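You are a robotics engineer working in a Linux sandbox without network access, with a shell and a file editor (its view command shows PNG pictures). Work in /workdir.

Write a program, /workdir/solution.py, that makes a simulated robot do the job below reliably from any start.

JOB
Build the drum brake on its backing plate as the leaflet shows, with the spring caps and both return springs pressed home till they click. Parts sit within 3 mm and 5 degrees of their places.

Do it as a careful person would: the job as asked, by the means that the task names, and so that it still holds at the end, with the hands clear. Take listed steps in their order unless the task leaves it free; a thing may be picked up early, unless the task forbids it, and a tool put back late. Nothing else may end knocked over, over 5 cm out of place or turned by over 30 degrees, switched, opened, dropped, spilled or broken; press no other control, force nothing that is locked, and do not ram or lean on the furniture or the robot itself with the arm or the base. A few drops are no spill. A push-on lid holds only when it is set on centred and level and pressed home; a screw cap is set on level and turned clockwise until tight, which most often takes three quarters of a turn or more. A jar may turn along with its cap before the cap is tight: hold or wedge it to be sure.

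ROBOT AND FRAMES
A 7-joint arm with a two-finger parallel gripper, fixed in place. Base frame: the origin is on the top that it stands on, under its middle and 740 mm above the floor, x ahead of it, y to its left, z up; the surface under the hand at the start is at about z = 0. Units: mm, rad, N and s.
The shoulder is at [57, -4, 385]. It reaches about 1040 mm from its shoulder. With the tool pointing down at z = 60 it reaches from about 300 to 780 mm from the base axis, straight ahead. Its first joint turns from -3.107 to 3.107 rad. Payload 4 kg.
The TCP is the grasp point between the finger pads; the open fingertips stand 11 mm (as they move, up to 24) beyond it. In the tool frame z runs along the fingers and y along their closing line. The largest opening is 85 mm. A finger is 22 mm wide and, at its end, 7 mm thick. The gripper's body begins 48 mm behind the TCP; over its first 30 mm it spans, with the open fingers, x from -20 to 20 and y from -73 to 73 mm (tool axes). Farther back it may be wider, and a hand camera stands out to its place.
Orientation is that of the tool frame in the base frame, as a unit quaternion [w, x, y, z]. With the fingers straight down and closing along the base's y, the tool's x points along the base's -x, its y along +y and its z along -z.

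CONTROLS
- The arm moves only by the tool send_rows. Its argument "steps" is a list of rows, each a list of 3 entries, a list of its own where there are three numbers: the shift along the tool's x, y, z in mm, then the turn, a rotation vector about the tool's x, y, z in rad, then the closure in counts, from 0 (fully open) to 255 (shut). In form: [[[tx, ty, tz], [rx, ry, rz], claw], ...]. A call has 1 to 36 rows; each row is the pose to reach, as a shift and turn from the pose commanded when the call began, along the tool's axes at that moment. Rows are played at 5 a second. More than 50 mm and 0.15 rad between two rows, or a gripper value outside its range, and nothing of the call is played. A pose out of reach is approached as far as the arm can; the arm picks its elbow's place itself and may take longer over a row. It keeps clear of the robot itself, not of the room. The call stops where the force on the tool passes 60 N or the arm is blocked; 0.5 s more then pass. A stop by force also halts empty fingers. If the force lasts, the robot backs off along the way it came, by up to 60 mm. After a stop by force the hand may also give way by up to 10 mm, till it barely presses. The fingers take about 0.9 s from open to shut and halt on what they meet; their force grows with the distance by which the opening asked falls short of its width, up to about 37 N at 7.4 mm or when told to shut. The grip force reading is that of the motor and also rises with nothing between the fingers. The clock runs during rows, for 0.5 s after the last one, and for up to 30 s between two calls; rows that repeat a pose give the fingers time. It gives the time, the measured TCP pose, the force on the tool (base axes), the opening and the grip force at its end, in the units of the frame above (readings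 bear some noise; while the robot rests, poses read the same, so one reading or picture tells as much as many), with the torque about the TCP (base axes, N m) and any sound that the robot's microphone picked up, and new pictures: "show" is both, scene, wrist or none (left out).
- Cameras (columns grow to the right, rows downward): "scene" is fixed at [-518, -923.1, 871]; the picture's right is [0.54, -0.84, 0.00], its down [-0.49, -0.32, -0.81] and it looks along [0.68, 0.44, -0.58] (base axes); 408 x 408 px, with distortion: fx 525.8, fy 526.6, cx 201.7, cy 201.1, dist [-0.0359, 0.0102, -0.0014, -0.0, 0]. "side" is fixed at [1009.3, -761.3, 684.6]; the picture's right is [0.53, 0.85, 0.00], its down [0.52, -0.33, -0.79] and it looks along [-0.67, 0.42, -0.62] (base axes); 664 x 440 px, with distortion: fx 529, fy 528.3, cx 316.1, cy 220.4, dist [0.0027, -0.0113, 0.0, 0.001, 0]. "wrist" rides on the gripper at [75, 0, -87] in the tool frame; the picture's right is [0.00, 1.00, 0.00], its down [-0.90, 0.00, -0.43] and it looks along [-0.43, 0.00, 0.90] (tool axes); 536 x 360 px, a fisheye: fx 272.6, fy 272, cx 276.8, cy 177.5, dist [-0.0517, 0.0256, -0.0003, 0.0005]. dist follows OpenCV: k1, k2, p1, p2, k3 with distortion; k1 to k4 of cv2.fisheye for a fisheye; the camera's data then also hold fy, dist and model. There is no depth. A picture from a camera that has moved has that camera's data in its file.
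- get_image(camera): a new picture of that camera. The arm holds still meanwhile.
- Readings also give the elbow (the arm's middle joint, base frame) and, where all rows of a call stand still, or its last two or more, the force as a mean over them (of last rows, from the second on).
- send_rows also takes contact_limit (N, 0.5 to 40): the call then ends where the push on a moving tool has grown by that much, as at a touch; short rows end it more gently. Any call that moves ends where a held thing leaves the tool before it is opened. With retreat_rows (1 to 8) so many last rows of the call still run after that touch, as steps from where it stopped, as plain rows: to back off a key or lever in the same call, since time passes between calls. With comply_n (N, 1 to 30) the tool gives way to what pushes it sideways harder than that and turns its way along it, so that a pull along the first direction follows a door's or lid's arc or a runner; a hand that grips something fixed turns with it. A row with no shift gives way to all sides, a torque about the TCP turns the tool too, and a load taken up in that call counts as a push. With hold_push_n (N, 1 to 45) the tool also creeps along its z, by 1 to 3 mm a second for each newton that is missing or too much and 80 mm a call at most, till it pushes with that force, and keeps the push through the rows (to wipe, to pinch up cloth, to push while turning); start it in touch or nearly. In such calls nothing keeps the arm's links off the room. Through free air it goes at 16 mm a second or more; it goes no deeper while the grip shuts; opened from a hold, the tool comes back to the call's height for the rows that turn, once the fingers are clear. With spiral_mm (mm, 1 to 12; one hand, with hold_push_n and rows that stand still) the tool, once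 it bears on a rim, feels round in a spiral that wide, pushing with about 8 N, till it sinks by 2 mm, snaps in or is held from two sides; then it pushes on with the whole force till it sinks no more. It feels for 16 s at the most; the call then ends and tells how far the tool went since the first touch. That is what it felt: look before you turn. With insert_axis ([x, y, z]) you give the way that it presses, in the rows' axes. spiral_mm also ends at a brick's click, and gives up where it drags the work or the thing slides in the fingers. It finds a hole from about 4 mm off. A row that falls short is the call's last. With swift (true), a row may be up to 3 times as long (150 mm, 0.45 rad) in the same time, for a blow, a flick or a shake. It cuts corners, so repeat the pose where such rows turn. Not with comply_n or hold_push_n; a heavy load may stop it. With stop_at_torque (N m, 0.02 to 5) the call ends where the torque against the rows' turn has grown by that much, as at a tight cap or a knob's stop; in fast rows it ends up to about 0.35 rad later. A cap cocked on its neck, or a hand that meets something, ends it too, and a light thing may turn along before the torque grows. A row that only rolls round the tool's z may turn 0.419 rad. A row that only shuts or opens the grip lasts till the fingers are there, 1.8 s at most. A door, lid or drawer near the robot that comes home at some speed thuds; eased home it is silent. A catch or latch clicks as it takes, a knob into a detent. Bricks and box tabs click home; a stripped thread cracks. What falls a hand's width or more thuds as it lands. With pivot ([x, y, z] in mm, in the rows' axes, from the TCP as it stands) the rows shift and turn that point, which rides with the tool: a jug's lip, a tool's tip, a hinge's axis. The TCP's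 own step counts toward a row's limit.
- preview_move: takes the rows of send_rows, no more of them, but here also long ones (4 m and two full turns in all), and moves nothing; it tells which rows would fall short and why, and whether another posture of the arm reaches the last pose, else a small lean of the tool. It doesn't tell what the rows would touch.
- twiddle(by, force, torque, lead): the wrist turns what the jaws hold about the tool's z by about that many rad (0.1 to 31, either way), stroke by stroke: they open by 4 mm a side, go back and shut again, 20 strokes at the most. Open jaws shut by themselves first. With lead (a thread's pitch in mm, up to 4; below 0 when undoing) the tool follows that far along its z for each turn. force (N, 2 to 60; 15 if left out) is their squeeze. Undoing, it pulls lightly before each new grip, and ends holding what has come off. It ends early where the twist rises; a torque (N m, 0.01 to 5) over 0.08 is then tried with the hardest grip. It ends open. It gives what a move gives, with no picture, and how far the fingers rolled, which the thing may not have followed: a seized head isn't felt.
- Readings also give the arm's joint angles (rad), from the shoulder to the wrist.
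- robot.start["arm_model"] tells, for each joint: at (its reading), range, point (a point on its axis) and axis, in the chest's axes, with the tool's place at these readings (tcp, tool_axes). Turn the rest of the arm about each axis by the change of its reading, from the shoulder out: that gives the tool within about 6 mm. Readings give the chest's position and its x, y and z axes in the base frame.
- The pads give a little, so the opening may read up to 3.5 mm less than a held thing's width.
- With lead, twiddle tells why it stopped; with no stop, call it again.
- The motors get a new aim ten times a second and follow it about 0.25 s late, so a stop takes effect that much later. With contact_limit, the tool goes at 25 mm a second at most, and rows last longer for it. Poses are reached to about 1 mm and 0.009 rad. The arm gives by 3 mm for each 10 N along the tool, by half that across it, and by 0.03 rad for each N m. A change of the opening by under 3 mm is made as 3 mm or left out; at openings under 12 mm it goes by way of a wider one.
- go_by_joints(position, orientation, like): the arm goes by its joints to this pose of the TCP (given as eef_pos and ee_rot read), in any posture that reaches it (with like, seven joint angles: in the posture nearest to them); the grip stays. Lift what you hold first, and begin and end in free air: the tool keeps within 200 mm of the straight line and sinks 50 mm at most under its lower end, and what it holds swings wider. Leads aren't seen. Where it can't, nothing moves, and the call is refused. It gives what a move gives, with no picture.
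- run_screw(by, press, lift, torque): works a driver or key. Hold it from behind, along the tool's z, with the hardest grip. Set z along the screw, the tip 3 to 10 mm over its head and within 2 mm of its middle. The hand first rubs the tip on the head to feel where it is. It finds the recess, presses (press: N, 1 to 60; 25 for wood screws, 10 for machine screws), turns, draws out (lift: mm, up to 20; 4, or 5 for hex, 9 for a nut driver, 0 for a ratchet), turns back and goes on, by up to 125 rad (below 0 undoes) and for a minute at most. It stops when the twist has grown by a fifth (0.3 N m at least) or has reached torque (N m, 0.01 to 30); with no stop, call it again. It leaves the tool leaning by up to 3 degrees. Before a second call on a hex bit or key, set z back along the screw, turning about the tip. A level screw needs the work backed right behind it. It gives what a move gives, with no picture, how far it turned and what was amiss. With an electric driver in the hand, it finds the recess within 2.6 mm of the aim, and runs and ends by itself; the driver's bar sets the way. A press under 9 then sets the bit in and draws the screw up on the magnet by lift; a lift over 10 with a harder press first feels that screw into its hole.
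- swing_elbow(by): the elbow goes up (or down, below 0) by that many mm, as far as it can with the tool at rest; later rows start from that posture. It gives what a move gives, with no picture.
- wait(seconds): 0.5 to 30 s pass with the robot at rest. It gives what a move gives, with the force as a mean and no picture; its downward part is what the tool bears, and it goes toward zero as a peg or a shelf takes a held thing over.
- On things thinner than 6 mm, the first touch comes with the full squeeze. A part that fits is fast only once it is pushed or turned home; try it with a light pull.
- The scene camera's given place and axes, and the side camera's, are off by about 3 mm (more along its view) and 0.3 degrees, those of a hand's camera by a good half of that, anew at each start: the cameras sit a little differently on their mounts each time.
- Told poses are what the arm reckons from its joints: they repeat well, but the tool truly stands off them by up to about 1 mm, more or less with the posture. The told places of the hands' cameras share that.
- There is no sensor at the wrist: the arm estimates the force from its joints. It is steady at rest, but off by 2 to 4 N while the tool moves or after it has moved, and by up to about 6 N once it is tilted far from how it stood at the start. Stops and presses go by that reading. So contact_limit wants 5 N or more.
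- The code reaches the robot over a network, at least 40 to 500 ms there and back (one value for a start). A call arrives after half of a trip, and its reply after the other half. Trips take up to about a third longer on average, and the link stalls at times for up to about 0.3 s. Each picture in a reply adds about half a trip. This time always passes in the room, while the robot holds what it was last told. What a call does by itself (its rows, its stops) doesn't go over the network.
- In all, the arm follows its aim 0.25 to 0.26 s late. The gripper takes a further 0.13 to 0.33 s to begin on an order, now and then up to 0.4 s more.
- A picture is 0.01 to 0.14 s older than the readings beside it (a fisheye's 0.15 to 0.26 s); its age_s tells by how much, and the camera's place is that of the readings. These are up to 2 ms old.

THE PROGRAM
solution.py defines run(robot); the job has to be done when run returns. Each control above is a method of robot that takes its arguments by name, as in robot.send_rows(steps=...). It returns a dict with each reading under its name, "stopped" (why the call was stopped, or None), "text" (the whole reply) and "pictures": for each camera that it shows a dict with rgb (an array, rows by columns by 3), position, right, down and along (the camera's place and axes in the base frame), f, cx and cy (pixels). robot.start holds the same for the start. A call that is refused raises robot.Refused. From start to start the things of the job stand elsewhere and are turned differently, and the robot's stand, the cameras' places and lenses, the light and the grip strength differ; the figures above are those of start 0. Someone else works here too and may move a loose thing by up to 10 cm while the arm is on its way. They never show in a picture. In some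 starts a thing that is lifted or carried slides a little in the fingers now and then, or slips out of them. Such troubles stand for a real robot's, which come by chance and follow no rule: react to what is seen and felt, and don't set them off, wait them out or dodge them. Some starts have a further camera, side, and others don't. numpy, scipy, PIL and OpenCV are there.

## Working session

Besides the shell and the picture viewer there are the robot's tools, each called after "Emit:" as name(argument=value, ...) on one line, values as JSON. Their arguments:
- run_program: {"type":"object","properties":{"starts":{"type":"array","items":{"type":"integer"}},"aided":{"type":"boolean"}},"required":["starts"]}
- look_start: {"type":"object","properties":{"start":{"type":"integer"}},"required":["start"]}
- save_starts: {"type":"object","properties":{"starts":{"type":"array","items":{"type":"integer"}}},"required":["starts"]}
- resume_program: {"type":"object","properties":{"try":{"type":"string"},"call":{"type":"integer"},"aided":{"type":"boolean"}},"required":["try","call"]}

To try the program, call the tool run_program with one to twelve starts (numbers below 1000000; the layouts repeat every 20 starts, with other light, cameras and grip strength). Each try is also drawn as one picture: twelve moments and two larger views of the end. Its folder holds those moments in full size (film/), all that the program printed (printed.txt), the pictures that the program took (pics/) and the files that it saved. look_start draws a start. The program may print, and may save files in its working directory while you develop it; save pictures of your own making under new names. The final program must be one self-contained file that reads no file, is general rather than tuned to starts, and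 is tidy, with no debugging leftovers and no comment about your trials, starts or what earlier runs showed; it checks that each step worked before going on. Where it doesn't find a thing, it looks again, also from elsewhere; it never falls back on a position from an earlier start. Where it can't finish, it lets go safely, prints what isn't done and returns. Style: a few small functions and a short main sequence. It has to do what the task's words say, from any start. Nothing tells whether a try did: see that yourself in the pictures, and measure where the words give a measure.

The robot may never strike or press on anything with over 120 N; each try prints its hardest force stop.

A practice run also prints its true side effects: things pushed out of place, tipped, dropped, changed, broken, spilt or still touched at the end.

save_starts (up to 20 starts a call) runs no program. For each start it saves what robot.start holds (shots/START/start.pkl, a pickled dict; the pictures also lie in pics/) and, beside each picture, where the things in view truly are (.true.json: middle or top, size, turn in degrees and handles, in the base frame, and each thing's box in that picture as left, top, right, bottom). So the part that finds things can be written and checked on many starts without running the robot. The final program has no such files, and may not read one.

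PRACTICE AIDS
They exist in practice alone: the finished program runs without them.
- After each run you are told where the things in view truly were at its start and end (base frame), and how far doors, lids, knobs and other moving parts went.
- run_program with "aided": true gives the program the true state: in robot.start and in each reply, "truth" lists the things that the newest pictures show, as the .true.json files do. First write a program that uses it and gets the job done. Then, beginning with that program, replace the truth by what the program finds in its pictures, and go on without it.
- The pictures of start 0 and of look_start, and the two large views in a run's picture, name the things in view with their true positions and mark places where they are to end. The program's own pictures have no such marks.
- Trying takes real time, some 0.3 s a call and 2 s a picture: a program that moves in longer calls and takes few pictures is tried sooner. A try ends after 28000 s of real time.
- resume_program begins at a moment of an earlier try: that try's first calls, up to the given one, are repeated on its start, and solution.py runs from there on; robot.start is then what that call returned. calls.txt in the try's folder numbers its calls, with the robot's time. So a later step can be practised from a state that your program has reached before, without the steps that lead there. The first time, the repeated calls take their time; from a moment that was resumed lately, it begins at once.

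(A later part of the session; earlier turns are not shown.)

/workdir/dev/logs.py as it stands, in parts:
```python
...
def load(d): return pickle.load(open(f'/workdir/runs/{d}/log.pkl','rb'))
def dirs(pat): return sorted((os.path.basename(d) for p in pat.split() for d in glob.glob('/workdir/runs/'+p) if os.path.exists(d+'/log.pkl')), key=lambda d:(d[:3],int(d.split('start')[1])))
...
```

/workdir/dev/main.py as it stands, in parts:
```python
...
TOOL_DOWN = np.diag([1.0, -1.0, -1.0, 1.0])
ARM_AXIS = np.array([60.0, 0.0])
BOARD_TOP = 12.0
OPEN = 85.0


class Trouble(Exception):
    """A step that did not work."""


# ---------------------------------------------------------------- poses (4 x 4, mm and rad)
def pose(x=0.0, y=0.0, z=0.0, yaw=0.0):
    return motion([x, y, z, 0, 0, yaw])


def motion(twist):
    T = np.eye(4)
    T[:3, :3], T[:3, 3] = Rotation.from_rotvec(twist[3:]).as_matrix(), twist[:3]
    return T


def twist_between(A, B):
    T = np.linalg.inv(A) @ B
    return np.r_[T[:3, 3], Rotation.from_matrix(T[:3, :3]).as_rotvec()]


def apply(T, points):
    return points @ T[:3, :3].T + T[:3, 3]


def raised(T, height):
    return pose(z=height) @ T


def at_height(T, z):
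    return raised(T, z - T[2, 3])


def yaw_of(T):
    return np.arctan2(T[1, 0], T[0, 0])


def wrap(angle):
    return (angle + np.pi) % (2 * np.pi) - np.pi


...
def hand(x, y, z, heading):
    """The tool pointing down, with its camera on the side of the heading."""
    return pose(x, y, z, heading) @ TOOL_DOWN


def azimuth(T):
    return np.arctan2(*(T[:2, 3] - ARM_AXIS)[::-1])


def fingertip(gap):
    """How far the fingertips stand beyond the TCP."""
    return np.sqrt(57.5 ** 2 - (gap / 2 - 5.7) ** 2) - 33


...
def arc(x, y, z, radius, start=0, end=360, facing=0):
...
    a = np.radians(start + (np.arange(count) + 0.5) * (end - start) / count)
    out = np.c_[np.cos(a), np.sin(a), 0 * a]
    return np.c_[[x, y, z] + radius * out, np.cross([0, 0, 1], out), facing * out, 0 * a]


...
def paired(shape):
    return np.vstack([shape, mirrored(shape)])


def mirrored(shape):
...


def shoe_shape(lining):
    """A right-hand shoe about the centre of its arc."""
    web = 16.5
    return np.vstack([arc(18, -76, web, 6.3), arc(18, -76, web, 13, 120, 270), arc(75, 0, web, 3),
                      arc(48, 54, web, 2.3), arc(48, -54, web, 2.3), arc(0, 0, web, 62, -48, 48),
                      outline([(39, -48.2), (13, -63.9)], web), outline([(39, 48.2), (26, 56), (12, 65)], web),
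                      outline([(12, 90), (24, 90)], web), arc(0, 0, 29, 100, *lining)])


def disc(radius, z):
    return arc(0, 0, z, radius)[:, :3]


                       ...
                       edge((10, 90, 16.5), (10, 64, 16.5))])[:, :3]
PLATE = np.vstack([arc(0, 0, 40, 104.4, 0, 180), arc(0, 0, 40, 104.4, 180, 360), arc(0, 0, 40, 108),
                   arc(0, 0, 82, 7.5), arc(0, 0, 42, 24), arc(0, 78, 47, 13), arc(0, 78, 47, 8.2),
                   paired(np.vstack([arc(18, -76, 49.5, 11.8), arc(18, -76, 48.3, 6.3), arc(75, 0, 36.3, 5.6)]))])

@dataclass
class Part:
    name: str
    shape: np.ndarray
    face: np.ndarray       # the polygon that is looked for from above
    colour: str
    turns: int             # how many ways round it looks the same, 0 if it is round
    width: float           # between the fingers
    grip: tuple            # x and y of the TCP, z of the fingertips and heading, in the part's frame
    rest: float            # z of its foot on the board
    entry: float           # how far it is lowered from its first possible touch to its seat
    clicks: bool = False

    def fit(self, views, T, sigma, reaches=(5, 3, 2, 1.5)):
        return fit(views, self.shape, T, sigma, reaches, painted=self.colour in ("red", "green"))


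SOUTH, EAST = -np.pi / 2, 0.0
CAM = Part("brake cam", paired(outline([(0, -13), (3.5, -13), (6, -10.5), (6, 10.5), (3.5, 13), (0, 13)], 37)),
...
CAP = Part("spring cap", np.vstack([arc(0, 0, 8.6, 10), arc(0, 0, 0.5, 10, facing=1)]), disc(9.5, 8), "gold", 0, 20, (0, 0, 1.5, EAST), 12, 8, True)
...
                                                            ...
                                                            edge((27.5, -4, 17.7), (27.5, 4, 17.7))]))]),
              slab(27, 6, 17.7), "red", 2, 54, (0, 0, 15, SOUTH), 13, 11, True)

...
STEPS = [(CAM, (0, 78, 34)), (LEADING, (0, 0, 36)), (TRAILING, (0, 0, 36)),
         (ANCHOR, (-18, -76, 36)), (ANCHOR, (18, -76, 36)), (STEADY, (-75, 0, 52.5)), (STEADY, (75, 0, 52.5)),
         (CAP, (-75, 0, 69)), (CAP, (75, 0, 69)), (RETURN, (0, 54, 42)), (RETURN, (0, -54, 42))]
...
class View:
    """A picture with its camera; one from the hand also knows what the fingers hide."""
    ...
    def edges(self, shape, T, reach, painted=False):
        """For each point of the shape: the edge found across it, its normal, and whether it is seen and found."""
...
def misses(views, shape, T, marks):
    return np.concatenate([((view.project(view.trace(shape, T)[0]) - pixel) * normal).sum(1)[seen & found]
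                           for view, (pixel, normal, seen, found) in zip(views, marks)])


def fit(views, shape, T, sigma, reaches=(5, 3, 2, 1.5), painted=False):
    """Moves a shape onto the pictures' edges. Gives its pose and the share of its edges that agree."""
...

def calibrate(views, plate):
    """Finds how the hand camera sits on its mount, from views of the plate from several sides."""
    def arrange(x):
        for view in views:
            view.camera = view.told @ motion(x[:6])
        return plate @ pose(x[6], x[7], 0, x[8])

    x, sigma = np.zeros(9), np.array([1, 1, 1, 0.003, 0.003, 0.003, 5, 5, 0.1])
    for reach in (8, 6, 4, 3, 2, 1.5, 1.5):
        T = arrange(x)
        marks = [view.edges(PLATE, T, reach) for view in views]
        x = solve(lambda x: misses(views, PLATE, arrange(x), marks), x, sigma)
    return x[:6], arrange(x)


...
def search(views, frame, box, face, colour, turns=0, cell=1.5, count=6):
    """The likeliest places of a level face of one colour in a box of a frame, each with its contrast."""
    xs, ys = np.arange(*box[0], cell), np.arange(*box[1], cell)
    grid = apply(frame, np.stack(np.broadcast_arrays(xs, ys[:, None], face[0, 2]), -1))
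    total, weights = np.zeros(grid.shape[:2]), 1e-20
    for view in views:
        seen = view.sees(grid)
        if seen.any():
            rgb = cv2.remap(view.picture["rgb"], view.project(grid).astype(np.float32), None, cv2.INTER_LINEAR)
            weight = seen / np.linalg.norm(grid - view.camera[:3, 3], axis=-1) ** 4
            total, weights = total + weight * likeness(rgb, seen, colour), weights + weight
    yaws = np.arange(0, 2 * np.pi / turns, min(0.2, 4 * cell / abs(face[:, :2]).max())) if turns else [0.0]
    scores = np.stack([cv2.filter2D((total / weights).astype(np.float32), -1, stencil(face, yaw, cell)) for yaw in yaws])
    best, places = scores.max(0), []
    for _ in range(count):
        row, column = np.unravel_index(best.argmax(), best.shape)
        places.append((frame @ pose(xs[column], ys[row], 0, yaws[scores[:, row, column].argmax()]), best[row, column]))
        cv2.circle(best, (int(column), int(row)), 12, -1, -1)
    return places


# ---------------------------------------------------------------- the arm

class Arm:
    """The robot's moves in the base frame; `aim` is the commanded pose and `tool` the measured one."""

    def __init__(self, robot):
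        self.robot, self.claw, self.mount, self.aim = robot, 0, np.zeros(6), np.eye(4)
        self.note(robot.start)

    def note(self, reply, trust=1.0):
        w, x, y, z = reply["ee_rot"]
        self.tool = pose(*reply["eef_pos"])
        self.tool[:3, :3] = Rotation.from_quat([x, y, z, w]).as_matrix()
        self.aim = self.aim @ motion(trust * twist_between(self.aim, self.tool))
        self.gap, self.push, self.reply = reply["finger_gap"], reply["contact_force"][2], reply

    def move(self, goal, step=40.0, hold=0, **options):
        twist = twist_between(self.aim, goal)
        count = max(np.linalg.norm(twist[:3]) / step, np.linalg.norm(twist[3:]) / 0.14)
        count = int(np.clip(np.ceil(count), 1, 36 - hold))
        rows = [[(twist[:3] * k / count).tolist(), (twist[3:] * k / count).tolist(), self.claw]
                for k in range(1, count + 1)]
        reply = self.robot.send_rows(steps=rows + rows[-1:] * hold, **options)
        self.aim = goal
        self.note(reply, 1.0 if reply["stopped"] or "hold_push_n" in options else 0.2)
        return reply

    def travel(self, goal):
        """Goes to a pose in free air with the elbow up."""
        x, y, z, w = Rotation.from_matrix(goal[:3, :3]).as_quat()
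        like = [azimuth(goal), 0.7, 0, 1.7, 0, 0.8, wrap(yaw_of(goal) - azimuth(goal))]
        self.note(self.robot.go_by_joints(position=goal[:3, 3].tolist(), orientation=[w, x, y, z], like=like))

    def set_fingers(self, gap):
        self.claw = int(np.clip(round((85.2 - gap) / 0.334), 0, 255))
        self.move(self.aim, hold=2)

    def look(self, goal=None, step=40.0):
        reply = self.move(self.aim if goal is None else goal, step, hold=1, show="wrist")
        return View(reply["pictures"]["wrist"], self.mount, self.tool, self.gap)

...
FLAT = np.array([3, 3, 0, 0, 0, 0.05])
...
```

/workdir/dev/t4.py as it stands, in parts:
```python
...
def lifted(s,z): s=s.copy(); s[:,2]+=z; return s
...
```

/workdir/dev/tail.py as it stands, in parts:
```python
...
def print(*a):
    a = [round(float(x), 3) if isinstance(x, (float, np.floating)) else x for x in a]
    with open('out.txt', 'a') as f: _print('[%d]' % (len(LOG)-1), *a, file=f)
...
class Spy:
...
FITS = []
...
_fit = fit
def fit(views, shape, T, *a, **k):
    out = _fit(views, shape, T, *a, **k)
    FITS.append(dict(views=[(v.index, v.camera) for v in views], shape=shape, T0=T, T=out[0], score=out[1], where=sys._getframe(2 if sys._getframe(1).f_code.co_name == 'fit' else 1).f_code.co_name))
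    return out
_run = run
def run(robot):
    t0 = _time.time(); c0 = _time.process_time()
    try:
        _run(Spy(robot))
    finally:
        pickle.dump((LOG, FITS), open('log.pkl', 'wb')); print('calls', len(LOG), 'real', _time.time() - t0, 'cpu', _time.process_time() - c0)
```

View /workdir/pics/a1.png

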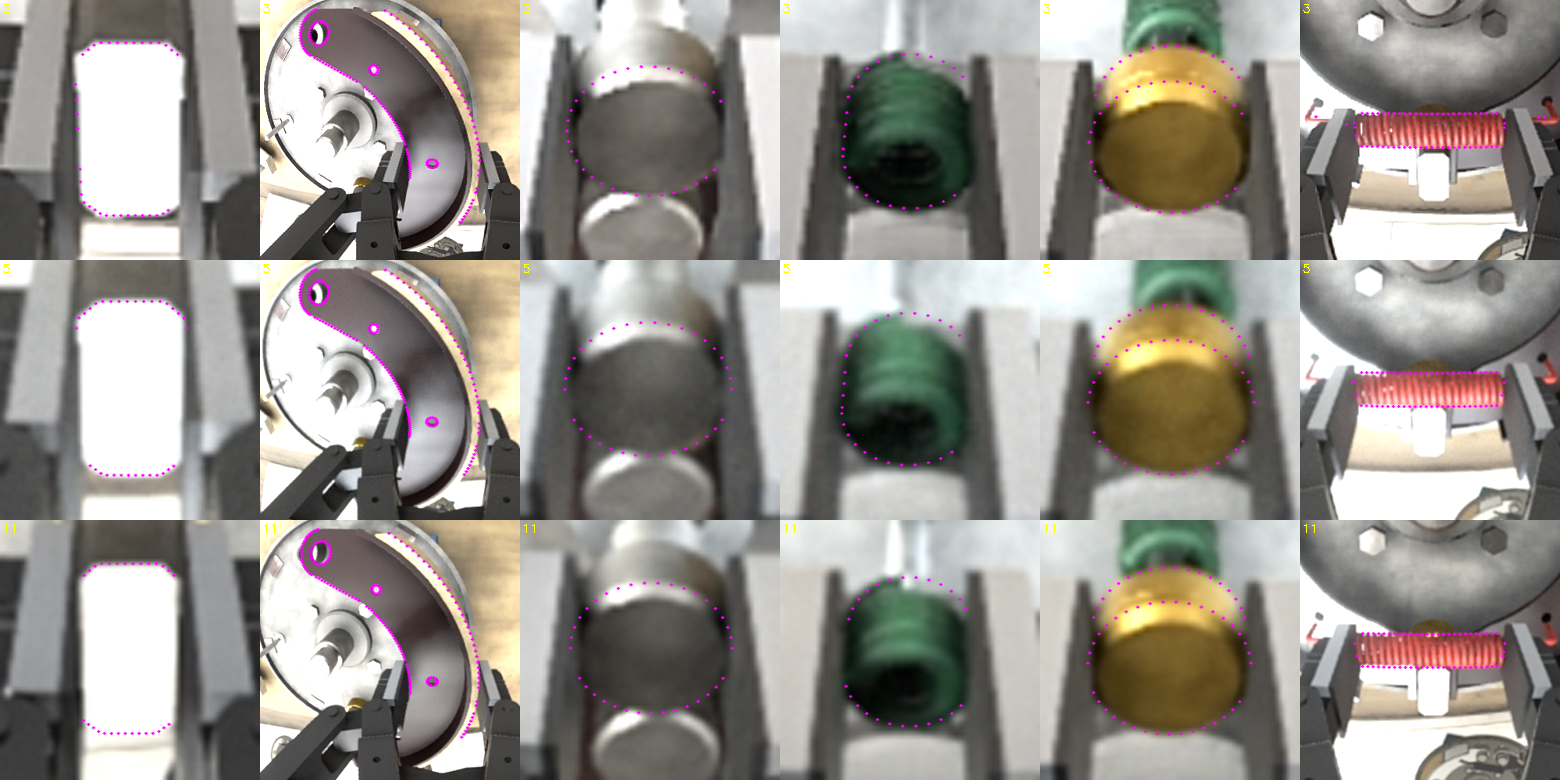

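```bash
cd /workdir; python - <<'EOF'
s=open('dev/main.py').read()
def rep(a,b,n=1):
    global s
    assert s.count(a)>=1,a
    s=s.replace(a,b)
i=s.index('# ---------------------------------------------------------------- the arm')
s=s[:i]+'''# ---------------------------------------------------------------- the arm

class Arm:
    """The robot's moves in the base frame; `aim` is the commanded pose and `tool` the measured one."""

    def __init__(self, robot):
        self.robot, self.claw, self.clicks, self.mount, self.aim = robot, 0, 0, np.zeros(6), np.eye(4)
        self.note(robot.start)

    def note(self, reply, trust=1.0):
        w, x, y, z = reply["ee_rot"]
        self.tool = pose(*reply["eef_pos"])
        self.tool[:3, :3] = Rotation.from_quat([x, y, z, w]).as_matrix()
        self.aim = blend(self.aim, self.tool, trust)
        self.gap, self.push, self.stopped = reply["finger_gap"], reply["contact_force"][2], reply.get("stopped")
        self.clicks += any(sound in str(reply.get("heard")) for sound in ("snap", "click"))

    def move(self, goal, step=40.0, gap=None, hold=0, **options):
        """Goes straight to a pose, in rows of at most `step` mm."""
        if gap is not None:
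            self.claw = int(np.clip(round((85.2 - gap) / 0.334), 0, 255))
        twist = twist_between(self.aim, goal)
        count = max(np.linalg.norm(twist[:3]) / step, np.linalg.norm(twist[3:]) / 0.14)
        count = int(np.clip(np.ceil(count), 1, 36 - hold))
        rows = [[(twist[:3] * k / count).tolist(), (twist[3:] * k / count).tolist(), self.claw]
                for k in range(1, count + 1)]
        reply = self.robot.send_rows(steps=rows + rows[-1:] * hold, **options)
        self.aim = goal
        self.note(reply, 1.0 if reply["stopped"] or "hold_push_n" in options else 0.2)
        return reply

    def travel(self, goal):
        """Goes to a pose in free air with the elbow up."""
        x, y, z, w = Rotation.from_matrix(goal[:3, :3]).as_quat()
        like = [azimuth(goal), 0.7, 0, 1.7, 0, 0.8, wrap(yaw_of(goal) - azimuth(goal))]
        try:
            self.note(self.robot.go_by_joints(position=goal[:3, 3].tolist(), orientation=[w, x, y, z], like=like))
        except self.robot.Refused:
            self.move(goal)

    def rise(self, z=TRAVEL):
        if self.aim[2, 3] < z - 1:
            self.move(at_height(self.aim, z), step=20)

    def set_fingers(self, gap):
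        self.move(self.aim, gap=gap, hold=2)

    def look(self, goal=None, **options):
        reply = self.move(self.aim if goal is None else goal, hold=2, show="wrist", **options)
        return View(reply["pictures"]["wrist"], self.mount, self.tool, self.gap)


def tool_for(part, T):
    """The tool's pose for gripping a part that lies at T; far out it leans to reach."""
    tips = T @ hand(*part.grip)
    lean = np.clip((reach_of(tips) - 727) / 140, 0, 0.25)
    return tips @ pose(z=-4) @ motion([0, 0, 0, 0, lean, 0]) @ pose(z=4 - fingertip(part.width))


def handy(part, T, plate):
    """Of the poses in which the part looks the same, the one that suits the wrist."""
    if not part.turns:
        return pose(*T[:3, 3], yaw_of(plate))
    ways = [T @ pose(yaw=2 * np.pi * k / part.turns) for k in range(part.turns)]
    return min(ways, key=lambda way: abs(wrap(yaw_of(way) + part.grip[3] - azimuth(way) - 0.3)))


# ---------------------------------------------------------------- the job

class Bench:
    """What is known of the work, and the steps that are done to it."""

    def __init__(self, robot):
        self.arm, self.plate = Arm(robot), None
        self.done, self.views, self.emptied = [], [], []

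    def landmarks(self):
        """The edges by which the plate is known, given the shoes that cover it."""
        halves = [lifted(shoe.shape, 36) if shoe in self.done else bare
                  for shoe, bare in ((LEADING, mirrored(PLATE_HALF)), (TRAILING, PLATE_HALF))]
        return np.vstack([HUB, *halves] + ([] if self.done else [BUSH]))

    def spot_plate(self, above):
        """Looks down from a pose; gives the plate if it is in view."""
        self.arm.travel(above)
        view, shape = self.arm.look(), self.landmarks()
        (T, _), = search([view], at_height(above @ TOOL_DOWN, 0), ((-350, 200), (-350, 350)), PLATE_FACE, "grey", 0, 3, 1)
        T, _ = fit([view], arc(0, 0, 40, 106), T, LEVEL)
        T, score = max((fit([view], shape, T @ pose(yaw=yaw), LEVEL, (4, 2)) for yaw in np.arange(0, 6.28, 0.08)),
                       key=lambda result: result[1])
        print("plate", T[:3, 3], yaw_of(T), score)
        return T if score > 0.4 else None

    def find_plate(self):
        """Finds the plate from the fixed cameras, or else by looking round, and measures it from three sides."""
        arm = self.arm
        arm.rise(OVERHEAD + 30)
        fixed = [View(picture) for name, picture in arm.robot.start["pictures"].items() if name != "wrist"]
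        guesses = [T for T, _ in search(fixed, np.eye(4), ((-300, 900), (-850, 850)), PLATE_FACE, "grey", 0, 4, 3)]
        guesses += [pose(*ARM_AXIS, 0, yaw) @ pose(500) for yaw in (0, -0.9, 0.9, -1.8, 1.8)]
        for guess in (guess for guess in guesses if 300 < reach_of(guess) < 650):
            plate = self.spot_plate(hand(*guess[:2, 3], OVERHEAD, azimuth(guess)))
            if plate is None:
                continue
            views = []
            for z, heading in ((165, WEST), (125, SOUTH), (165, EAST)):
                arm.travel(plate @ hand(0, 0, z, heading))
                views.append(arm.look())
            mount, plate = calibrate(views, self.landmarks(), plate)
            print("mount", mount * [1, 1, 1, 1e3, 1e3, 1e3], plate[:3, 3], yaw_of(plate), fit(views, self.landmarks(), plate, LEVEL)[1])
            if fit(views, self.landmarks(), plate, LEVEL)[1] > 0.45:
                arm.mount, self.plate = mount, plate
                return
            arm.rise(OVERHEAD)
        raise Trouble("the backing plate was not found")

    def plate_stayed(self, view):
        """Checks the plate against a picture, and finds it anew where it has moved."""
        plate, score = fit([view], self.landmarks(), self.plate, LEVEL, (3, 2, 1.5))
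        print("  plate", twist_between(self.plate, plate), score)
        if score < 0.22:
            self.arm.rise()
            plate = self.spot_plate(self.plate @ hand(0, 0, 280, SOUTH))
            if plate is None:
                raise Trouble("the backing plate is out of sight")
        elif distance(plate, self.plate) < 1.5:
            return True
        self.plate = plate
        return False

    def survey(self, offset):
        """Takes pictures along the board."""
        self.arm.rise()
        self.views, self.emptied = [], []
        for x in (-250, 0, 250):
            self.arm.travel(self.plate @ hand(x, offset, 235, SOUTH))
            self.views.append(self.arm.look(gap=OPEN))

    def find(self, part):
        """The pose of a loose part; looks anew, also from elsewhere, where the pictures at hand don't show one."""
        for offset in (-10, -70, 30, None):
            places = search(self.views, raised(self.plate, part.rest), BOARD, part.face, part.colour, part.turns)
            found = [(*part.fit(self.views, T, LEVEL), contrast) for T, contrast in places if contrast > 0.4]
            print("  found", [(np.round(T[:2, 3]).tolist(), round(float(a), 2), round(float(b), 2)) for T, a, b in found])
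            found = [(score * contrast, T) for T, score, contrast in found if score > 0.5
                     and distance(T @ pose(*part.grip[:2]), self.plate) > 112
                     and all(distance(T, empty) > 15 for empty in self.emptied)]
            if found:
                return handy(part, max(found, key=lambda item: item[0])[1], self.plate)
            if offset is not None:
                self.survey(offset)
        raise Trouble("it was not found")

    def approach(self, part, T, swing):
        """Brings the open fingers round the part, as long as the pictures show it lying still; gives its pose."""
        arm, shift = self.arm, np.inf
        arm.travel(at_height(tool_for(part, T @ swing), TRAVEL))
        for _ in range(5):
            view = arm.look(raised(tool_for(part, T @ swing), 45), gap=part.width + 12)
            seen, score = part.fit([view], T, LEVEL)
            shift, T = distance(seen, T), handy(part, seen, self.plate)
            print("  seen", T[:3, 3], yaw_of(T), score, shift)
            if score < 0.5:
                raise Trouble("it is no longer where it lay")
            if shift < 1.2:
                break
        goal = tool_for(part, T @ swing)
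        seen, score = part.fit([arm.look(goal, step=4, contact_limit=10)], T, LEVEL)
        print("  at", seen[:3, 3], score, arm.tool[2, 3] - goal[2, 3])
        if score < 0.35 or distance(seen, T) > 2 or arm.tool[2, 3] > goal[2, 3] + 2.5:
            raise Trouble("the fingers did not get round it")
        return handy(part, blend(T, seen, 0.5), self.plate)

    def pick(self, part, T, swing):
        """Lifts the part; gives its pose in the tool's frame."""
        arm = self.arm
        T = self.approach(part, T, swing)
        arm.set_fingers(0)
        print("  gap", arm.gap)
        if abs(arm.gap - part.width) > 2.5:
            arm.set_fingers(part.width + 12)
            raise Trouble("the grip is not right")
        held = np.linalg.inv(arm.tool) @ T
        held[1, 3] -= (held @ swing @ pose(*part.grip[:3]))[1, 3]
        self.emptied.append(T)
        arm.move(raised(arm.aim, 20), step=5)
        arm.rise()
        return held

    def check_hold(self, part):
        if self.arm.gap < part.width - 4:
            raise Trouble("it slipped out of the fingers")

    def regauge(self, part, view, held):
        """A shoe's pose in the fingers, where it may have slid. Small parts are left to the sense of touch."""
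        if part.turns != 1:
            return held
        T, score = max((part.fit([view], raised(view.tool @ held, -drop), IN_HAND) for drop in (0, 4, 8)),
                       key=lambda result: result[1])
        print("  in hand", twist_between(view.tool @ held, T), score)
        return np.linalg.inv(view.tool) @ T if score > 0.5 else held

    def lower(self, part, goal):
        """Lowers the held part till it bears, feeling for the hole where it bears early. Tells whether it is in."""
        arm = self.arm
        arm.move(raised(goal, part.entry + 6), step=5)
        arm.move(raised(goal, -4), step=1, contact_limit=8)
        self.check_hold(part)
        print("  touch", arm.tool[:3, 3] - goal[:3, 3], arm.push)
        if arm.tool[2, 3] - goal[2, 3] > (4.5 if part.clicks else 2):
            arm.move(arm.aim, hold=3, hold_push_n=12, spiral_mm=4)
            self.check_hold(part)
            print("  spiral", arm.tool[:3, 3] - goal[:3, 3], arm.clicks)
        return arm.tool[2, 3] - goal[2, 3] < max(0.65 * part.entry, 8.5)

    def press(self, floor):
        """Pushes down step by step till it clicks, gets hard or reaches a height, and eases off."""
        arm = self.arm
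        while not arm.clicks and arm.push < 32 and arm.tool[2, 3] > floor and arm.aim[2, 3] > floor - 14:
            arm.move(raised(arm.aim, -2), step=1, hold=1)
            print("  press", arm.tool[2, 3] - floor, arm.push, arm.clicks)
        arm.move(raised(arm.aim, 0.3 * max(arm.push, 0)))

    def release(self, part):
        self.arm.set_fingers(part.width + 7)
        self.arm.move(raised(self.arm.aim, 25), step=8)

    def place(self, part, spot, held):
        """Carries the part to its spot on the plate and sets it in; tells whether it went in."""
        arm = self.arm
        for _ in range(4):
            self.check_hold(part)
            goal = self.plate @ pose(*spot) @ np.linalg.inv(held)
            arm.move(at_height(goal, TRAVEL))
            self.check_hold(part)
            view = arm.look(raised(goal, part.entry + 10), step=5, contact_limit=10)
            self.check_hold(part)
            held, arm.clicks = self.regauge(part, view, held), 0
            goal = self.plate @ pose(*spot) @ np.linalg.inv(held)
            if self.plate_stayed(view) and self.lower(part, goal):
                if part.clicks:
                    self.press(goal[2, 3] - 4)
                self.release(part)
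                return True
            arm.move(raised(arm.aim, 20), step=5)
            arm.rise()
        return False

    def put_back(self, part, T, held):
        goal = T @ np.linalg.inv(held)
        self.arm.move(at_height(goal, TRAVEL))
        self.lower(part, goal)
        self.release(part)

    def press_home(self, part, seat):
        """Presses a part that has not clicked with the shut fingertips."""
        top = seat @ hand(0, -np.sign(part.turns) * 4, part.height + fingertip(0), part.grip[3])
        self.arm.move(raised(top, 25), gap=0, hold=4)
        self.arm.move(raised(top, -2), step=1, contact_limit=8)
        self.press(top[2, 3] - 3)
        self.arm.move(raised(top, 25), step=8)

    def sits(self, part, seat):
        """Looks whether the part is on its seat."""
        view = self.arm.look(raised(tool_for(part, seat), 55), gap=OPEN)
        seen, score = part.fit([view], seat, LEVEL)
        print("  placed", twist_between(seat, seen), score)
        return score > 0.35 and distance(seen, seat) < 2.8

    def install(self, part, spot):
        """One step of the leaflet, tried anew as long as there is hope."""
        for attempt in range(6):
            T = self.find(part)
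            try:
                held = self.pick(part, T, pose(yaw=(0, 0, 0.35, -0.35)[attempt % 4] * (part.turns == 1)))
                if not self.place(part, spot, held):
                    self.put_back(part, T, held)
                    raise Trouble("it did not go in")
                seat = self.plate @ pose(*spot)
                if not self.sits(part, seat):
                    raise Trouble("it is not on its seat")
                break
            except Trouble as trouble:
                print(f"{part.name}: {trouble}; looking again")
                self.views = []
        else:
            raise Trouble("it could not be fitted")
        for _ in range(2):
            if part.clicks and not self.arm.clicks:
                self.press_home(part, seat)
        if part.clicks and not self.arm.clicks:
            print(f"{part.name}: pressed hard, but no click was heard")
        self.arm.rise()
        self.done.append(part)


def run(robot):
    bench = Bench(robot)
    try:
        bench.find_plate()
        for part, spot in STEPS:
            print("==", part.name)
            bench.install(part, spot)
    except (Trouble, robot.Refused) as trouble:
        print(f"Stopped: {trouble}. Not fitted:", ", ".join(part.name for part, _ in STEPS[len(bench.done):]))
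    bench.arm.rise(200)
    bench.arm.set_fingers(OPEN)
'''
rep('''BOARD_TOP = 12.0
OPEN = 85.0
''','''OPEN = 85.0
TRAVEL, OVERHEAD = 140.0, 340.0             # heights of the TCP: over the work, and over all on the bench
BOARD = ((-470, 470), (-220, 140))          # where loose parts are looked for, in the plate's frame
WEST, SOUTH, EAST = -np.pi, -np.pi / 2, 0.0  # headings in the plate's frame, whose bush lies north
LEVEL = np.array([3, 3, 0, 0, 0, 0.05])     # how a pose may be off: lying flat, and held
IN_HAND = np.array([0.5, 2, 3, 0.05, 0.02, 0.02])
''')
rep("SOUTH, EAST = -np.pi / 2, 0.0\nCAM","CAM")
rep('''def apply(T''','''def blend(A, B, share):
    return A @ motion(share * twist_between(A, B))


def distance(A, B):
    return np.linalg.norm(A[:2, 3] - B[:2, 3])


def apply(T''')
rep('''def fingertip(''','''def reach_of(T):
    return np.linalg.norm(T[:2, 3] - ARM_AXIS)


def fingertip(''')
i=s.index('PLATE = np.vstack'); j=s.index('@dataclass')
s=s[:i]+'''PLATE_FACE = disc(106, 36)
HUB = np.vstack([arc(0, 0, 82, 7.5), arc(0, 0, 42, 24)])
BUSH = np.vstack([arc(0, 78, 47, 13), arc(0, 78, 47, 8.2)])
PLATE_HALF = np.vstack([arc(0, 0, 40, 104.4, -90, 90), arc(0, 0, 40, 108, -90, 90), arc(18, -76, 49.5, 11.8),
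                        arc(18, -76, 48.3, 6.3), arc(75, 0, 36.3, 5.6)])


'''+s[j:]
rep('@dataclass\n','@dataclass(eq=False)\n')
rep('''def shoe_shape''','''def lifted(shape, height):
    return shape + height * np.eye(10)[2]


def shoe_shape''')
rep("def calibrate(views, plate):","def calibrate(views, shape, plate):")
rep("view.edges(PLATE, T, reach)","view.edges(shape, T, reach)")
rep("misses(views, PLATE, arrange","misses(views, shape, arrange")
rep("    clicks: bool = False\n","    clicks: bool = False\n    height: float = 0.0\n")
rep("12, 8, True)","12, 8, True, 10)")
rep("13, 11, True)","13, 11, True, 24)")
rep("total, weights = np.zeros(grid.shape[:2]), 1e-20","total, weights = np.zeros(grid.shape[:2]), 1e-20")
open('dev/main.py','w').write(s)
s=open('dev/logs.py').read()
s+="PLATE=np.vstack([HUB,BUSH,paired(PLATE_HALF)]); FLAT=LEVEL\n"
open('dev/logs.py','w').write(s)
s=open('dev/tail.py').read()
rep("    out = _fit(views, shape, T, *a, **k)\n    FITS","    out = _fit(views, shape, T, *a, **k)\n    if sys._getframe(1).f_code.co_name != '<genexpr>': FITS")
rep("        _run(Spy(robot))\n","        spy = Spy(robot); _run(spy); spy.get_image(camera='wrist')\n")
open('dev/tail.py','w').write(s)
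EOF
cat > dev/t5.py <<'EOF'
from logs import *
import time
class FakeArm:
    def __init__(s,v): s.v=v
    def travel(s,g): pass
    def look(s): return s.v
for d in dirs('007* 008*')[:6]:
    L,F=load(d)
    idx=[i for i,e in enumerate(L) if e['reply'].get('pictures') and any('find_plate' in w for w in e['where'])]
    b=Bench.__new__(Bench); b.done=[]
    for k in (idx[0],idx[4]):
        v=view(L,k); b.arm=FakeArm(v); t=time.time(); b.spot_plate(v.tool)
    b.done=[CAM,LEADING,TRAILING]; v=view(L,len(L)-1); b.arm=FakeArm(v); b.spot_plate(v.tool); print(time.time()-t)
EOF
python dev/t5.py
```

```text
plate [ 370.44 -346.68   -0.  ] -0.005486141711897912 0.865040650406504
plate [ 367.7  -347.2    -0.02] 0.03314705036574469 0.38699186991869916
plate [ 375.98 -342.46   -0.05] 1.422436282717934 0.22980251346499103
6.791591167449951
plate [395.53 321.64  -0.  ] 1.5679574631554523 0.8699186991869918
plate [47.96 13.15  1.27] -1.0758550674192358 0.27218934911242604
plate [394.21 327.02  -0.08] -1.5153614625788006 0.23642732049036777
4.944421768188477
plate [394.74 318.59   0.  ] 1.5707520046621941 0.7723577235772358
plate [394.73 317.64  -0.  ] 1.5952271357405736 0.46504065040650405
plate [393.25 324.99  -0.12] -2.109713189922549 0.24955752212389382
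6.433189868927002
plate [396.03 321.31  -0.  ] 1.5760431734285627 0.5788617886178862
plate [41.67 10.78 -0.71] -0.743344734466218 0.2861736334405145
plate [392.08 330.12   0.01] -3.0098544001265415 0.22361359570661896
5.635854244232178
plate [ 369.18 -344.8    -0.  ] 0.0019363376983252065 0.7365853658536585
plate [ 365.7  -344.01   -0.35] 0.024744563225647765 0.44715447154471544
plate [ 375.25 -345.26   -0.05] -2.3370682004188588 0.27404718693284935
5.3493828773498535
plate [397.41 321.19  -0.01] 1.5735109330975419 0.7089430894308943
plate [46.77  7.82 -1.52] -2.209866109659004 0.2870662460567823
plate [391.97 329.18  -0.01] 0.8130619488076638 0.19089316987740806
4.930062770843506
```

```bash
cd /workdir; ls; ls dev; wc dev/main.py; sed -n 1,330p dev/main.py
```

```text
dev
pics
runs
shots
solution.py
start0
aid.py
ba.py
base.py
e1.py
e2.py
e3.py
e4.py
e9.pkl
f1.py
f2.py
f3.py
geo.py
log6.pkl
logs.py
main.py
mont.py
survey.pkl
t1.py
t2.py
t3.py
t4.py
t5.py
tail.py
  656  3861 30268 dev/main.py
"""Builds the drum brake on its backing plate, guided by the hand camera."""
from dataclasses import dataclass

import cv2
import numpy as np
from scipy.ndimage import gaussian_filter1d
from scipy.spatial.transform import Rotation

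TOOL_DOWN = np.diag([1.0, -1.0, -1.0, 1.0])
ARM_AXIS = np.array([60.0, 0.0])
OPEN = 85.0
TRAVEL, OVERHEAD = 140.0, 340.0             # heights of the TCP: over the work, and over all on the bench
BOARD = ((-470, 470), (-220, 140))          # where loose parts are looked for, in the plate's frame
WEST, SOUTH, EAST = -np.pi, -np.pi / 2, 0.0  # headings in the plate's frame, whose bush lies north
LEVEL = np.array([3, 3, 0, 0, 0, 0.05])     # how a pose may be off: lying flat, and held
IN_HAND = np.array([0.5, 2, 3, 0.05, 0.02, 0.02])


class Trouble(Exception):
    """A step that did not work."""


# ---------------------------------------------------------------- poses (4 x 4, mm and rad)

def pose(x=0.0, y=0.0, z=0.0, yaw=0.0):
    return motion([x, y, z, 0, 0, yaw])


def motion(twist):
    T = np.eye(4)
    T[:3, :3], T[:3, 3] = Rotation.from_rotvec(twist[3:]).as_matrix(), twist[:3]
    return T


def twist_between(A, B):
    T = np.linalg.inv(A) @ B
    return np.r_[T[:3, 3], Rotation.from_matrix(T[:3, :3]).as_rotvec()]


def blend(A, B, share):
    return A @ motion(share * twist_between(A, B))


def distance(A, B):
    return np.linalg.norm(A[:2, 3] - B[:2, 3])


def apply(T, points):
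    return points @ T[:3, :3].T + T[:3, 3]


def raised(T, height):
    return pose(z=height) @ T


def at_height(T, z):
    return raised(T, z - T[2, 3])


def yaw_of(T):
    return np.arctan2(T[1, 0], T[0, 0])


def wrap(angle):
    return (angle + np.pi) % (2 * np.pi) - np.pi


def unit(v):
    return v / (np.linalg.norm(v, axis=-1, keepdims=True) + 1e-9)


def hand(x, y, z, heading):
    """The tool pointing down, with its camera on the side of the heading."""
    return pose(x, y, z, heading) @ TOOL_DOWN


def azimuth(T):
    return np.arctan2(*(T[:2, 3] - ARM_AXIS)[::-1])


def reach_of(T):
    return np.linalg.norm(T[:2, 3] - ARM_AXIS)


def fingertip(gap):
    """How far the fingertips stand beyond the TCP."""
    return np.sqrt(57.5 ** 2 - (gap / 2 - 5.7) ** 2) - 33


# ---------------------------------------------------------------- shapes
# A shape is a list of edge points. Each has a place, a direction, the side from which it is an edge
# (zero: from all sides) and, where it stands for the outline of a rod, that rod's signed radius.

def arc(x, y, z, radius, start=0, end=360, facing=0):
    count = int(np.clip(radius * np.radians(abs(end - start)) / 1.5, 12, 60))
    a = np.radians(start + (np.arange(count) + 0.5) * (end - start) / count)
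    out = np.c_[np.cos(a), np.sin(a), 0 * a]
    return np.c_[[x, y, z] + radius * out, np.cross([0, 0, 1], out), facing * out, 0 * a]


def edge(a, b, radius=0.0):
    a, b = np.array(a, float), np.array(b, float)
    count = int(max(4, np.linalg.norm(b - a) / 2))
    along = (np.arange(count)[:, None] + 0.5) / count
    return np.c_[a + along * (b - a), np.tile(np.r_[unit(b - a), 0, 0, 0, radius], (count, 1))]


def rod(a, b, radius):
    return np.vstack([edge(a, b, radius), edge(a, b, -radius)])


def drum(radius, low, high):
    """The outline of an upright cylinder."""
    return np.vstack([arc(0, 0, high, radius, facing=-1), arc(0, 0, low, radius, facing=1),
                      rod((0, 0, low), (0, 0, high), radius)])


def outline(corners, z):
    return np.vstack([edge((*a, z), (*b, z)) for a, b in zip(corners, corners[1:])])


def paired(shape):
    return np.vstack([shape, mirrored(shape)])


def mirrored(shape):
    return shape * [-1, 1, 1, -1, 1, 1, -1, 1, 1, 1]


def lifted(shape, height):
    return shape + height * np.eye(10)[2]


def shoe_shape(lining):
    """A right-hand shoe about the centre of its arc."""
    web = 16.5
    return np.vstack([arc(18, -76, web, 6.3), arc(18, -76, web, 13, 120, 270), arc(75, 0, web, 3),
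                      arc(48, 54, web, 2.3), arc(48, -54, web, 2.3), arc(0, 0, web, 62, -48, 48),
                      outline([(39, -48.2), (13, -63.9)], web), outline([(39, 48.2), (26, 56), (12, 65)], web),
                      outline([(12, 90), (24, 90)], web), arc(0, 0, 29, 100, *lining)])


def disc(radius, z):
    return arc(0, 0, z, radius)[:, :3]


def slab(x, y, z):
    return np.array([(-x, -y, z), (x, -y, z), (x, y, z), (-x, y, z)])


SHOE_FACE = np.vstack([arc(0, 0, 16.5, 62, 55, -55), arc(18, -76, 16.5, 13, 110, 280), arc(0, 0, 16.5, 93, -65, 73),
                       edge((10, 90, 16.5), (10, 64, 16.5))])[:, :3]
PLATE_FACE = disc(106, 36)
HUB = np.vstack([arc(0, 0, 82, 7.5), arc(0, 0, 42, 24)])
BUSH = np.vstack([arc(0, 78, 47, 13), arc(0, 78, 47, 8.2)])
PLATE_HALF = np.vstack([arc(0, 0, 40, 104.4, -90, 90), arc(0, 0, 40, 108, -90, 90), arc(18, -76, 49.5, 11.8),
                        arc(18, -76, 48.3, 6.3), arc(75, 0, 36.3, 5.6)])


@dataclass(eq=False)
class Part:
    name: str
    shape: np.ndarray
    face: np.ndarray       # the polygon that is looked for from above
    colour: str
    turns: int             # how many ways round it looks the same, 0 if it is round
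    width: float           # between the fingers
    grip: tuple            # x and y of the TCP, z of the fingertips and heading, in the part's frame
    rest: float            # z of its foot on the board
    entry: float           # how far it is lowered from its first possible touch to its seat
    clicks: bool = False
    height: float = 0.0

    def fit(self, views, T, sigma, reaches=(5, 3, 2, 1.5)):
        return fit(views, self.shape, T, sigma, reaches, painted=self.colour in ("red", "green"))


CAM = Part("brake cam", paired(outline([(0, -13), (3.5, -13), (6, -10.5), (6, 10.5), (3.5, 13), (0, 13)], 37)),
           slab(6, 13, 37), "steel", 2, 12, (0, 0, 17, SOUTH), 12, 14)
LEADING = Part("leading shoe", mirrored(shoe_shape((-55, 55))), SHOE_FACE * [-1, 1, 1], "dark", 1, 39, (-81, 0, 7, SOUTH), 12, 36)
TRAILING = Part("trailing shoe", shoe_shape((-32, 60)), SHOE_FACE, "steel", 1, 39, (81, 0, 7, SOUTH), 12, 36)
ANCHOR = Part("anchor pin", arc(0, 0, 27, 9.5), disc(9, 28), "steel", 0, 19, (0, 0, 18.5, EAST), 12, 17)
STEADY = Part("steady spring", drum(7.2, 3, 12.3), disc(7, 10), "green", 0, 15, (0, 0, 3, EAST), 12, 23)
CAP = Part("spring cap", np.vstack([arc(0, 0, 8.6, 10), arc(0, 0, 0.5, 10, facing=1)]), disc(9.5, 8), "gold", 0, 20, (0, 0, 1.5, EAST), 12, 8, True, 10)
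RETURN = Part("return spring", np.vstack([rod((-26, 0, 17.7), (26, 0, 17.7), 6.2),
                                          paired(np.vstack([rod((31, 0, 12.3), (46, 0, 12.3), 1.3),
                                                            edge((27.5, -4, 17.7), (27.5, 4, 17.7))]))]),
              slab(27, 6, 17.7), "red", 2, 54, (0, 0, 15, SOUTH), 13, 11, True, 24)

# The leaflet's steps: each part with the place of its foot on the plate.
STEPS = [(CAM, (0, 78, 34)), (LEADING, (0, 0, 36)), (TRAILING, (0, 0, 36)),
         (ANCHOR, (-18, -76, 36)), (ANCHOR, (18, -76, 36)), (STEADY, (-75, 0, 52.5)), (STEADY, (75, 0, 52.5)),
         (CAP, (-75, 0, 69)), (CAP, (75, 0, 69)), (RETURN, (0, 54, 42)), (RETURN, (0, -54, 42))]


# ---------------------------------------------------------------- pictures

class View:
    """A picture with its camera; one from the hand also knows what the fingers hide."""

    def __init__(self, picture, mount=np.zeros(6), tool=None, gap=OPEN):
        self.picture, self.tool, self.gap = picture, tool, gap
        rgb = picture["rgb"].astype(np.float32)
        self.image = 16 * np.sqrt(rgb + 4)
        self.paint = 200 * (rgb[..., 0] - rgb[..., 1]) / (rgb[..., 0] + rgb[..., 1] + 20)
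        self.told = np.eye(4)
        self.told[:3, :3] = Rotation.from_matrix(
            np.array([picture[axis] for axis in ("right", "down", "along")]).T).as_matrix()
        self.told[:3, 3] = picture["position"]
        self.camera = self.told @ motion(mount)

    def project(self, points):
        p = self.picture
        c = (points - self.camera[:3, 3]) @ self.camera[:3, :3]
        k, radial = p.get("dist", [0, 0]), np.hypot(c[..., 0], c[..., 1]) + 1e-9
        r = np.arctan2(radial, c[..., 2])
        if p.get("model") != "fisheye":
            r = np.tan(np.minimum(r, 1.0))
        scale = r * (1 + k[0] * r ** 2 + k[1] * r ** 4) / radial
        return np.stack([p["cx"] + p["f"] * scale * c[..., 0], p["cy"] + p.get("fy", p["f"]) * scale * c[..., 1]], -1)

    def sees(self, points):
        size = np.array(self.image.shape[1::-1])
        offset = self.project(points) - size / 2
        seen = (abs(offset) < size / 2 - 4).all(-1)
        if self.tool is not None:
            seen &= np.linalg.norm(offset, axis=-1) < size[0] / 2
            to_tool = np.linalg.inv(self.tool)
            eye = apply(to_tool, self.camera[:3, 3])
            ray = apply(to_tool, points) - eye
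            for x in (-12, 0, 12):
                share = (x - eye[0]) / np.minimum(ray[..., 0], -1e-6)
                side = abs(eye[1] + share * ray[..., 1]) - self.gap / 2
                back = fingertip(self.gap) - eye[2] - share * ray[..., 2]
                finger = (back > -1) & (side > -1) & (side < 9 + 1.3 * np.maximum(back - 12, 0))
                seen &= ~((share < 1) & (finger | (back > 60)))
        return seen

    def trace(self, shape, T):
        """The points in space that make the shape's edges in this view, and their directions."""
        points, along = apply(T, shape[:, :3]), shape[:, 3:6] @ T[:3, :3].T
        return points + shape[:, 9:] * unit(np.cross(along, points - self.camera[:3, 3])), along

    def edges(self, shape, T, reach, painted=False):
        """For each point of the shape: the edge found across it, its normal, and whether it is seen and found."""
        points, along = self.trace(shape, T)
        pixel = self.project(points)
        tangent = unit(self.project(points + 0.1 * along) - pixel)
        normal = tangent[:, ::-1] * [-1, 1]
        steps = np.arange(-reach - 1, reach + 1.01, 0.25)
        line = pixel[:, None] + steps[:, None] * normal[:, None]
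        image = self.paint if painted else self.image
        profile = sum(cv2.remap(image, (line + k * tangent[:, None]).astype(np.float32), None, cv2.INTER_CUBIC)
                      for k in (-1, 0, 1)) / 3
        slope = 4 * np.linalg.norm(gaussian_filter1d(np.atleast_3d(profile), 2, axis=1, order=1), axis=2)
        before, middle, after = slope[:, 3:-5], slope[:, 4:-4], slope[:, 5:-3]
        peaks = middle * (middle >= before) * (middle >= after)
        best = np.arange(len(shape)), (peaks * np.exp(-0.5 * (steps[4:-4] / reach) ** 2)).argmax(1)
        shift = steps[4:-4][best[1]] + np.clip((before - after) / (before + after - 2 * middle - 1e-6), -1, 1)[best] / 8
        faces = ((shape[:, 6:9] @ T[:3, :3].T) * (self.camera[:3, 3] - points)).sum(1) >= 0
        return pixel + shift[:, None] * normal, normal, faces & self.sees(points), peaks[best] > 5


def solve(residuals, x, sigma):
    """A few robust Gauss-Newton steps on pixel residuals; x is expected within sigma of zero."""
    for _ in range(3):
        r = residuals(x)
        J = np.stack([(residuals(x + 1e-3 * step) - r) * 1e3 for step in np.diag(sigma)], 1)
        weight = 4 / (1 + (r / (0.4 + np.median(abs(r)))) ** 2) if len(r) else r
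        x = x - sigma * np.linalg.solve(J.T @ (weight[:, None] * J) + np.eye(len(x)), J.T @ (weight * r) + x / sigma)
    return x


def misses(views, shape, T, marks):
    return np.concatenate([((view.project(view.trace(shape, T)[0]) - pixel) * normal).sum(1)[seen & found]
                           for view, (pixel, normal, seen, found) in zip(views, marks)])


def fit(views, shape, T, sigma, reaches=(5, 3, 2, 1.5), painted=False):
    """Moves a shape onto the pictures' edges. Gives its pose and the share of its edges that agree."""
    x, sigma = np.zeros(6), np.maximum(sigma, 1e-4)
    for reach in reaches:
        marks = [view.edges(shape, T @ motion(x), reach, painted) for view in views]
        x = solve(lambda x: misses(views, shape, T @ motion(x), marks), x, sigma)
    agreeing = (abs(misses(views, shape, T @ motion(x), marks)) < (1.2 if painted else 0.7)).sum()
    return T @ motion(x), agreeing / max(sum(mark[2].sum() for mark in marks), 0.4 * len(shape))


def calibrate(views, shape, plate):
    """Finds how the hand camera sits on its mount, from views of the plate from several sides."""
    def arrange(x):
        for view in views:
            view.camera = view.told @ motion(x[:6])
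        return plate @ pose(x[6], x[7], 0, x[8])

    x, sigma = np.zeros(9), np.array([1, 1, 1, 0.003, 0.003, 0.003, 5, 5, 0.1])
    for reach in (8, 6, 4, 3, 2, 1.5, 1.5):
        T = arrange(x)
        marks = [view.edges(shape, T, reach) for view in views]
        x = solve(lambda x: misses(views, shape, arrange(x), marks), x, sigma)
    return x[:6], arrange(x)


def ramp(value, low, high):
    return np.clip((value - low) / (high - low), 0, 1)


def likeness(rgb, seen, colour):
    """How much each pixel is of a colour, judged against the wood in the same picture."""
    light = np.log(rgb + 6.0)
    warmth = light[..., 0] - light[..., 2]
    low, high = np.percentile(warmth[seen], [85, 97])
    r, g, b = np.moveaxis(light - np.median(light[seen & (warmth >= low) & (warmth <= high)], 0), -1, 0)
    grey = ramp(b - r, 0.07, 0.2) * ramp(b - g, 0.02, 0.1) * ramp(b - r, 0.7, 0.5)
    return {"grey": grey, "steel": grey * ramp(g, -0.6, -0.3), "dark": grey * ramp(g, -0.1, -0.35),
            "gold": ramp(g - b, 0.17, 0.35) * ramp(r - g, 0.35, 0.2), "red": ramp(r - g, 0.2, 0.45),
            "green": ramp(g - r, 0.13, 0.27) * ramp(g - b, -0.2, -0.1)}[colour]


def stencil(face, yaw, cell):
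    """A kernel that takes the mean inside a polygon less the mean around it."""
    half = int(np.linalg.norm(face[:, :2], axis=1).max() / cell) + 8
    inside = np.zeros((2 * half + 1,) * 2, np.float32)
    cv2.fillPoly(inside, [np.round(16 * (apply(pose(yaw=yaw), face)[:, :2] / cell + half)).astype(np.int32)], 1, shift=4)
    around = cv2.dilate(inside, np.ones((3, 3)), iterations=5) - cv2.dilate(inside, np.ones((3, 3)))
    return inside / inside.sum() - around / around.sum()


def search(views, frame, box, face, colour, turns=0, cell=1.5, count=6):
    """The likeliest places of a level face of one colour in a box of a frame, each with its contrast."""
```

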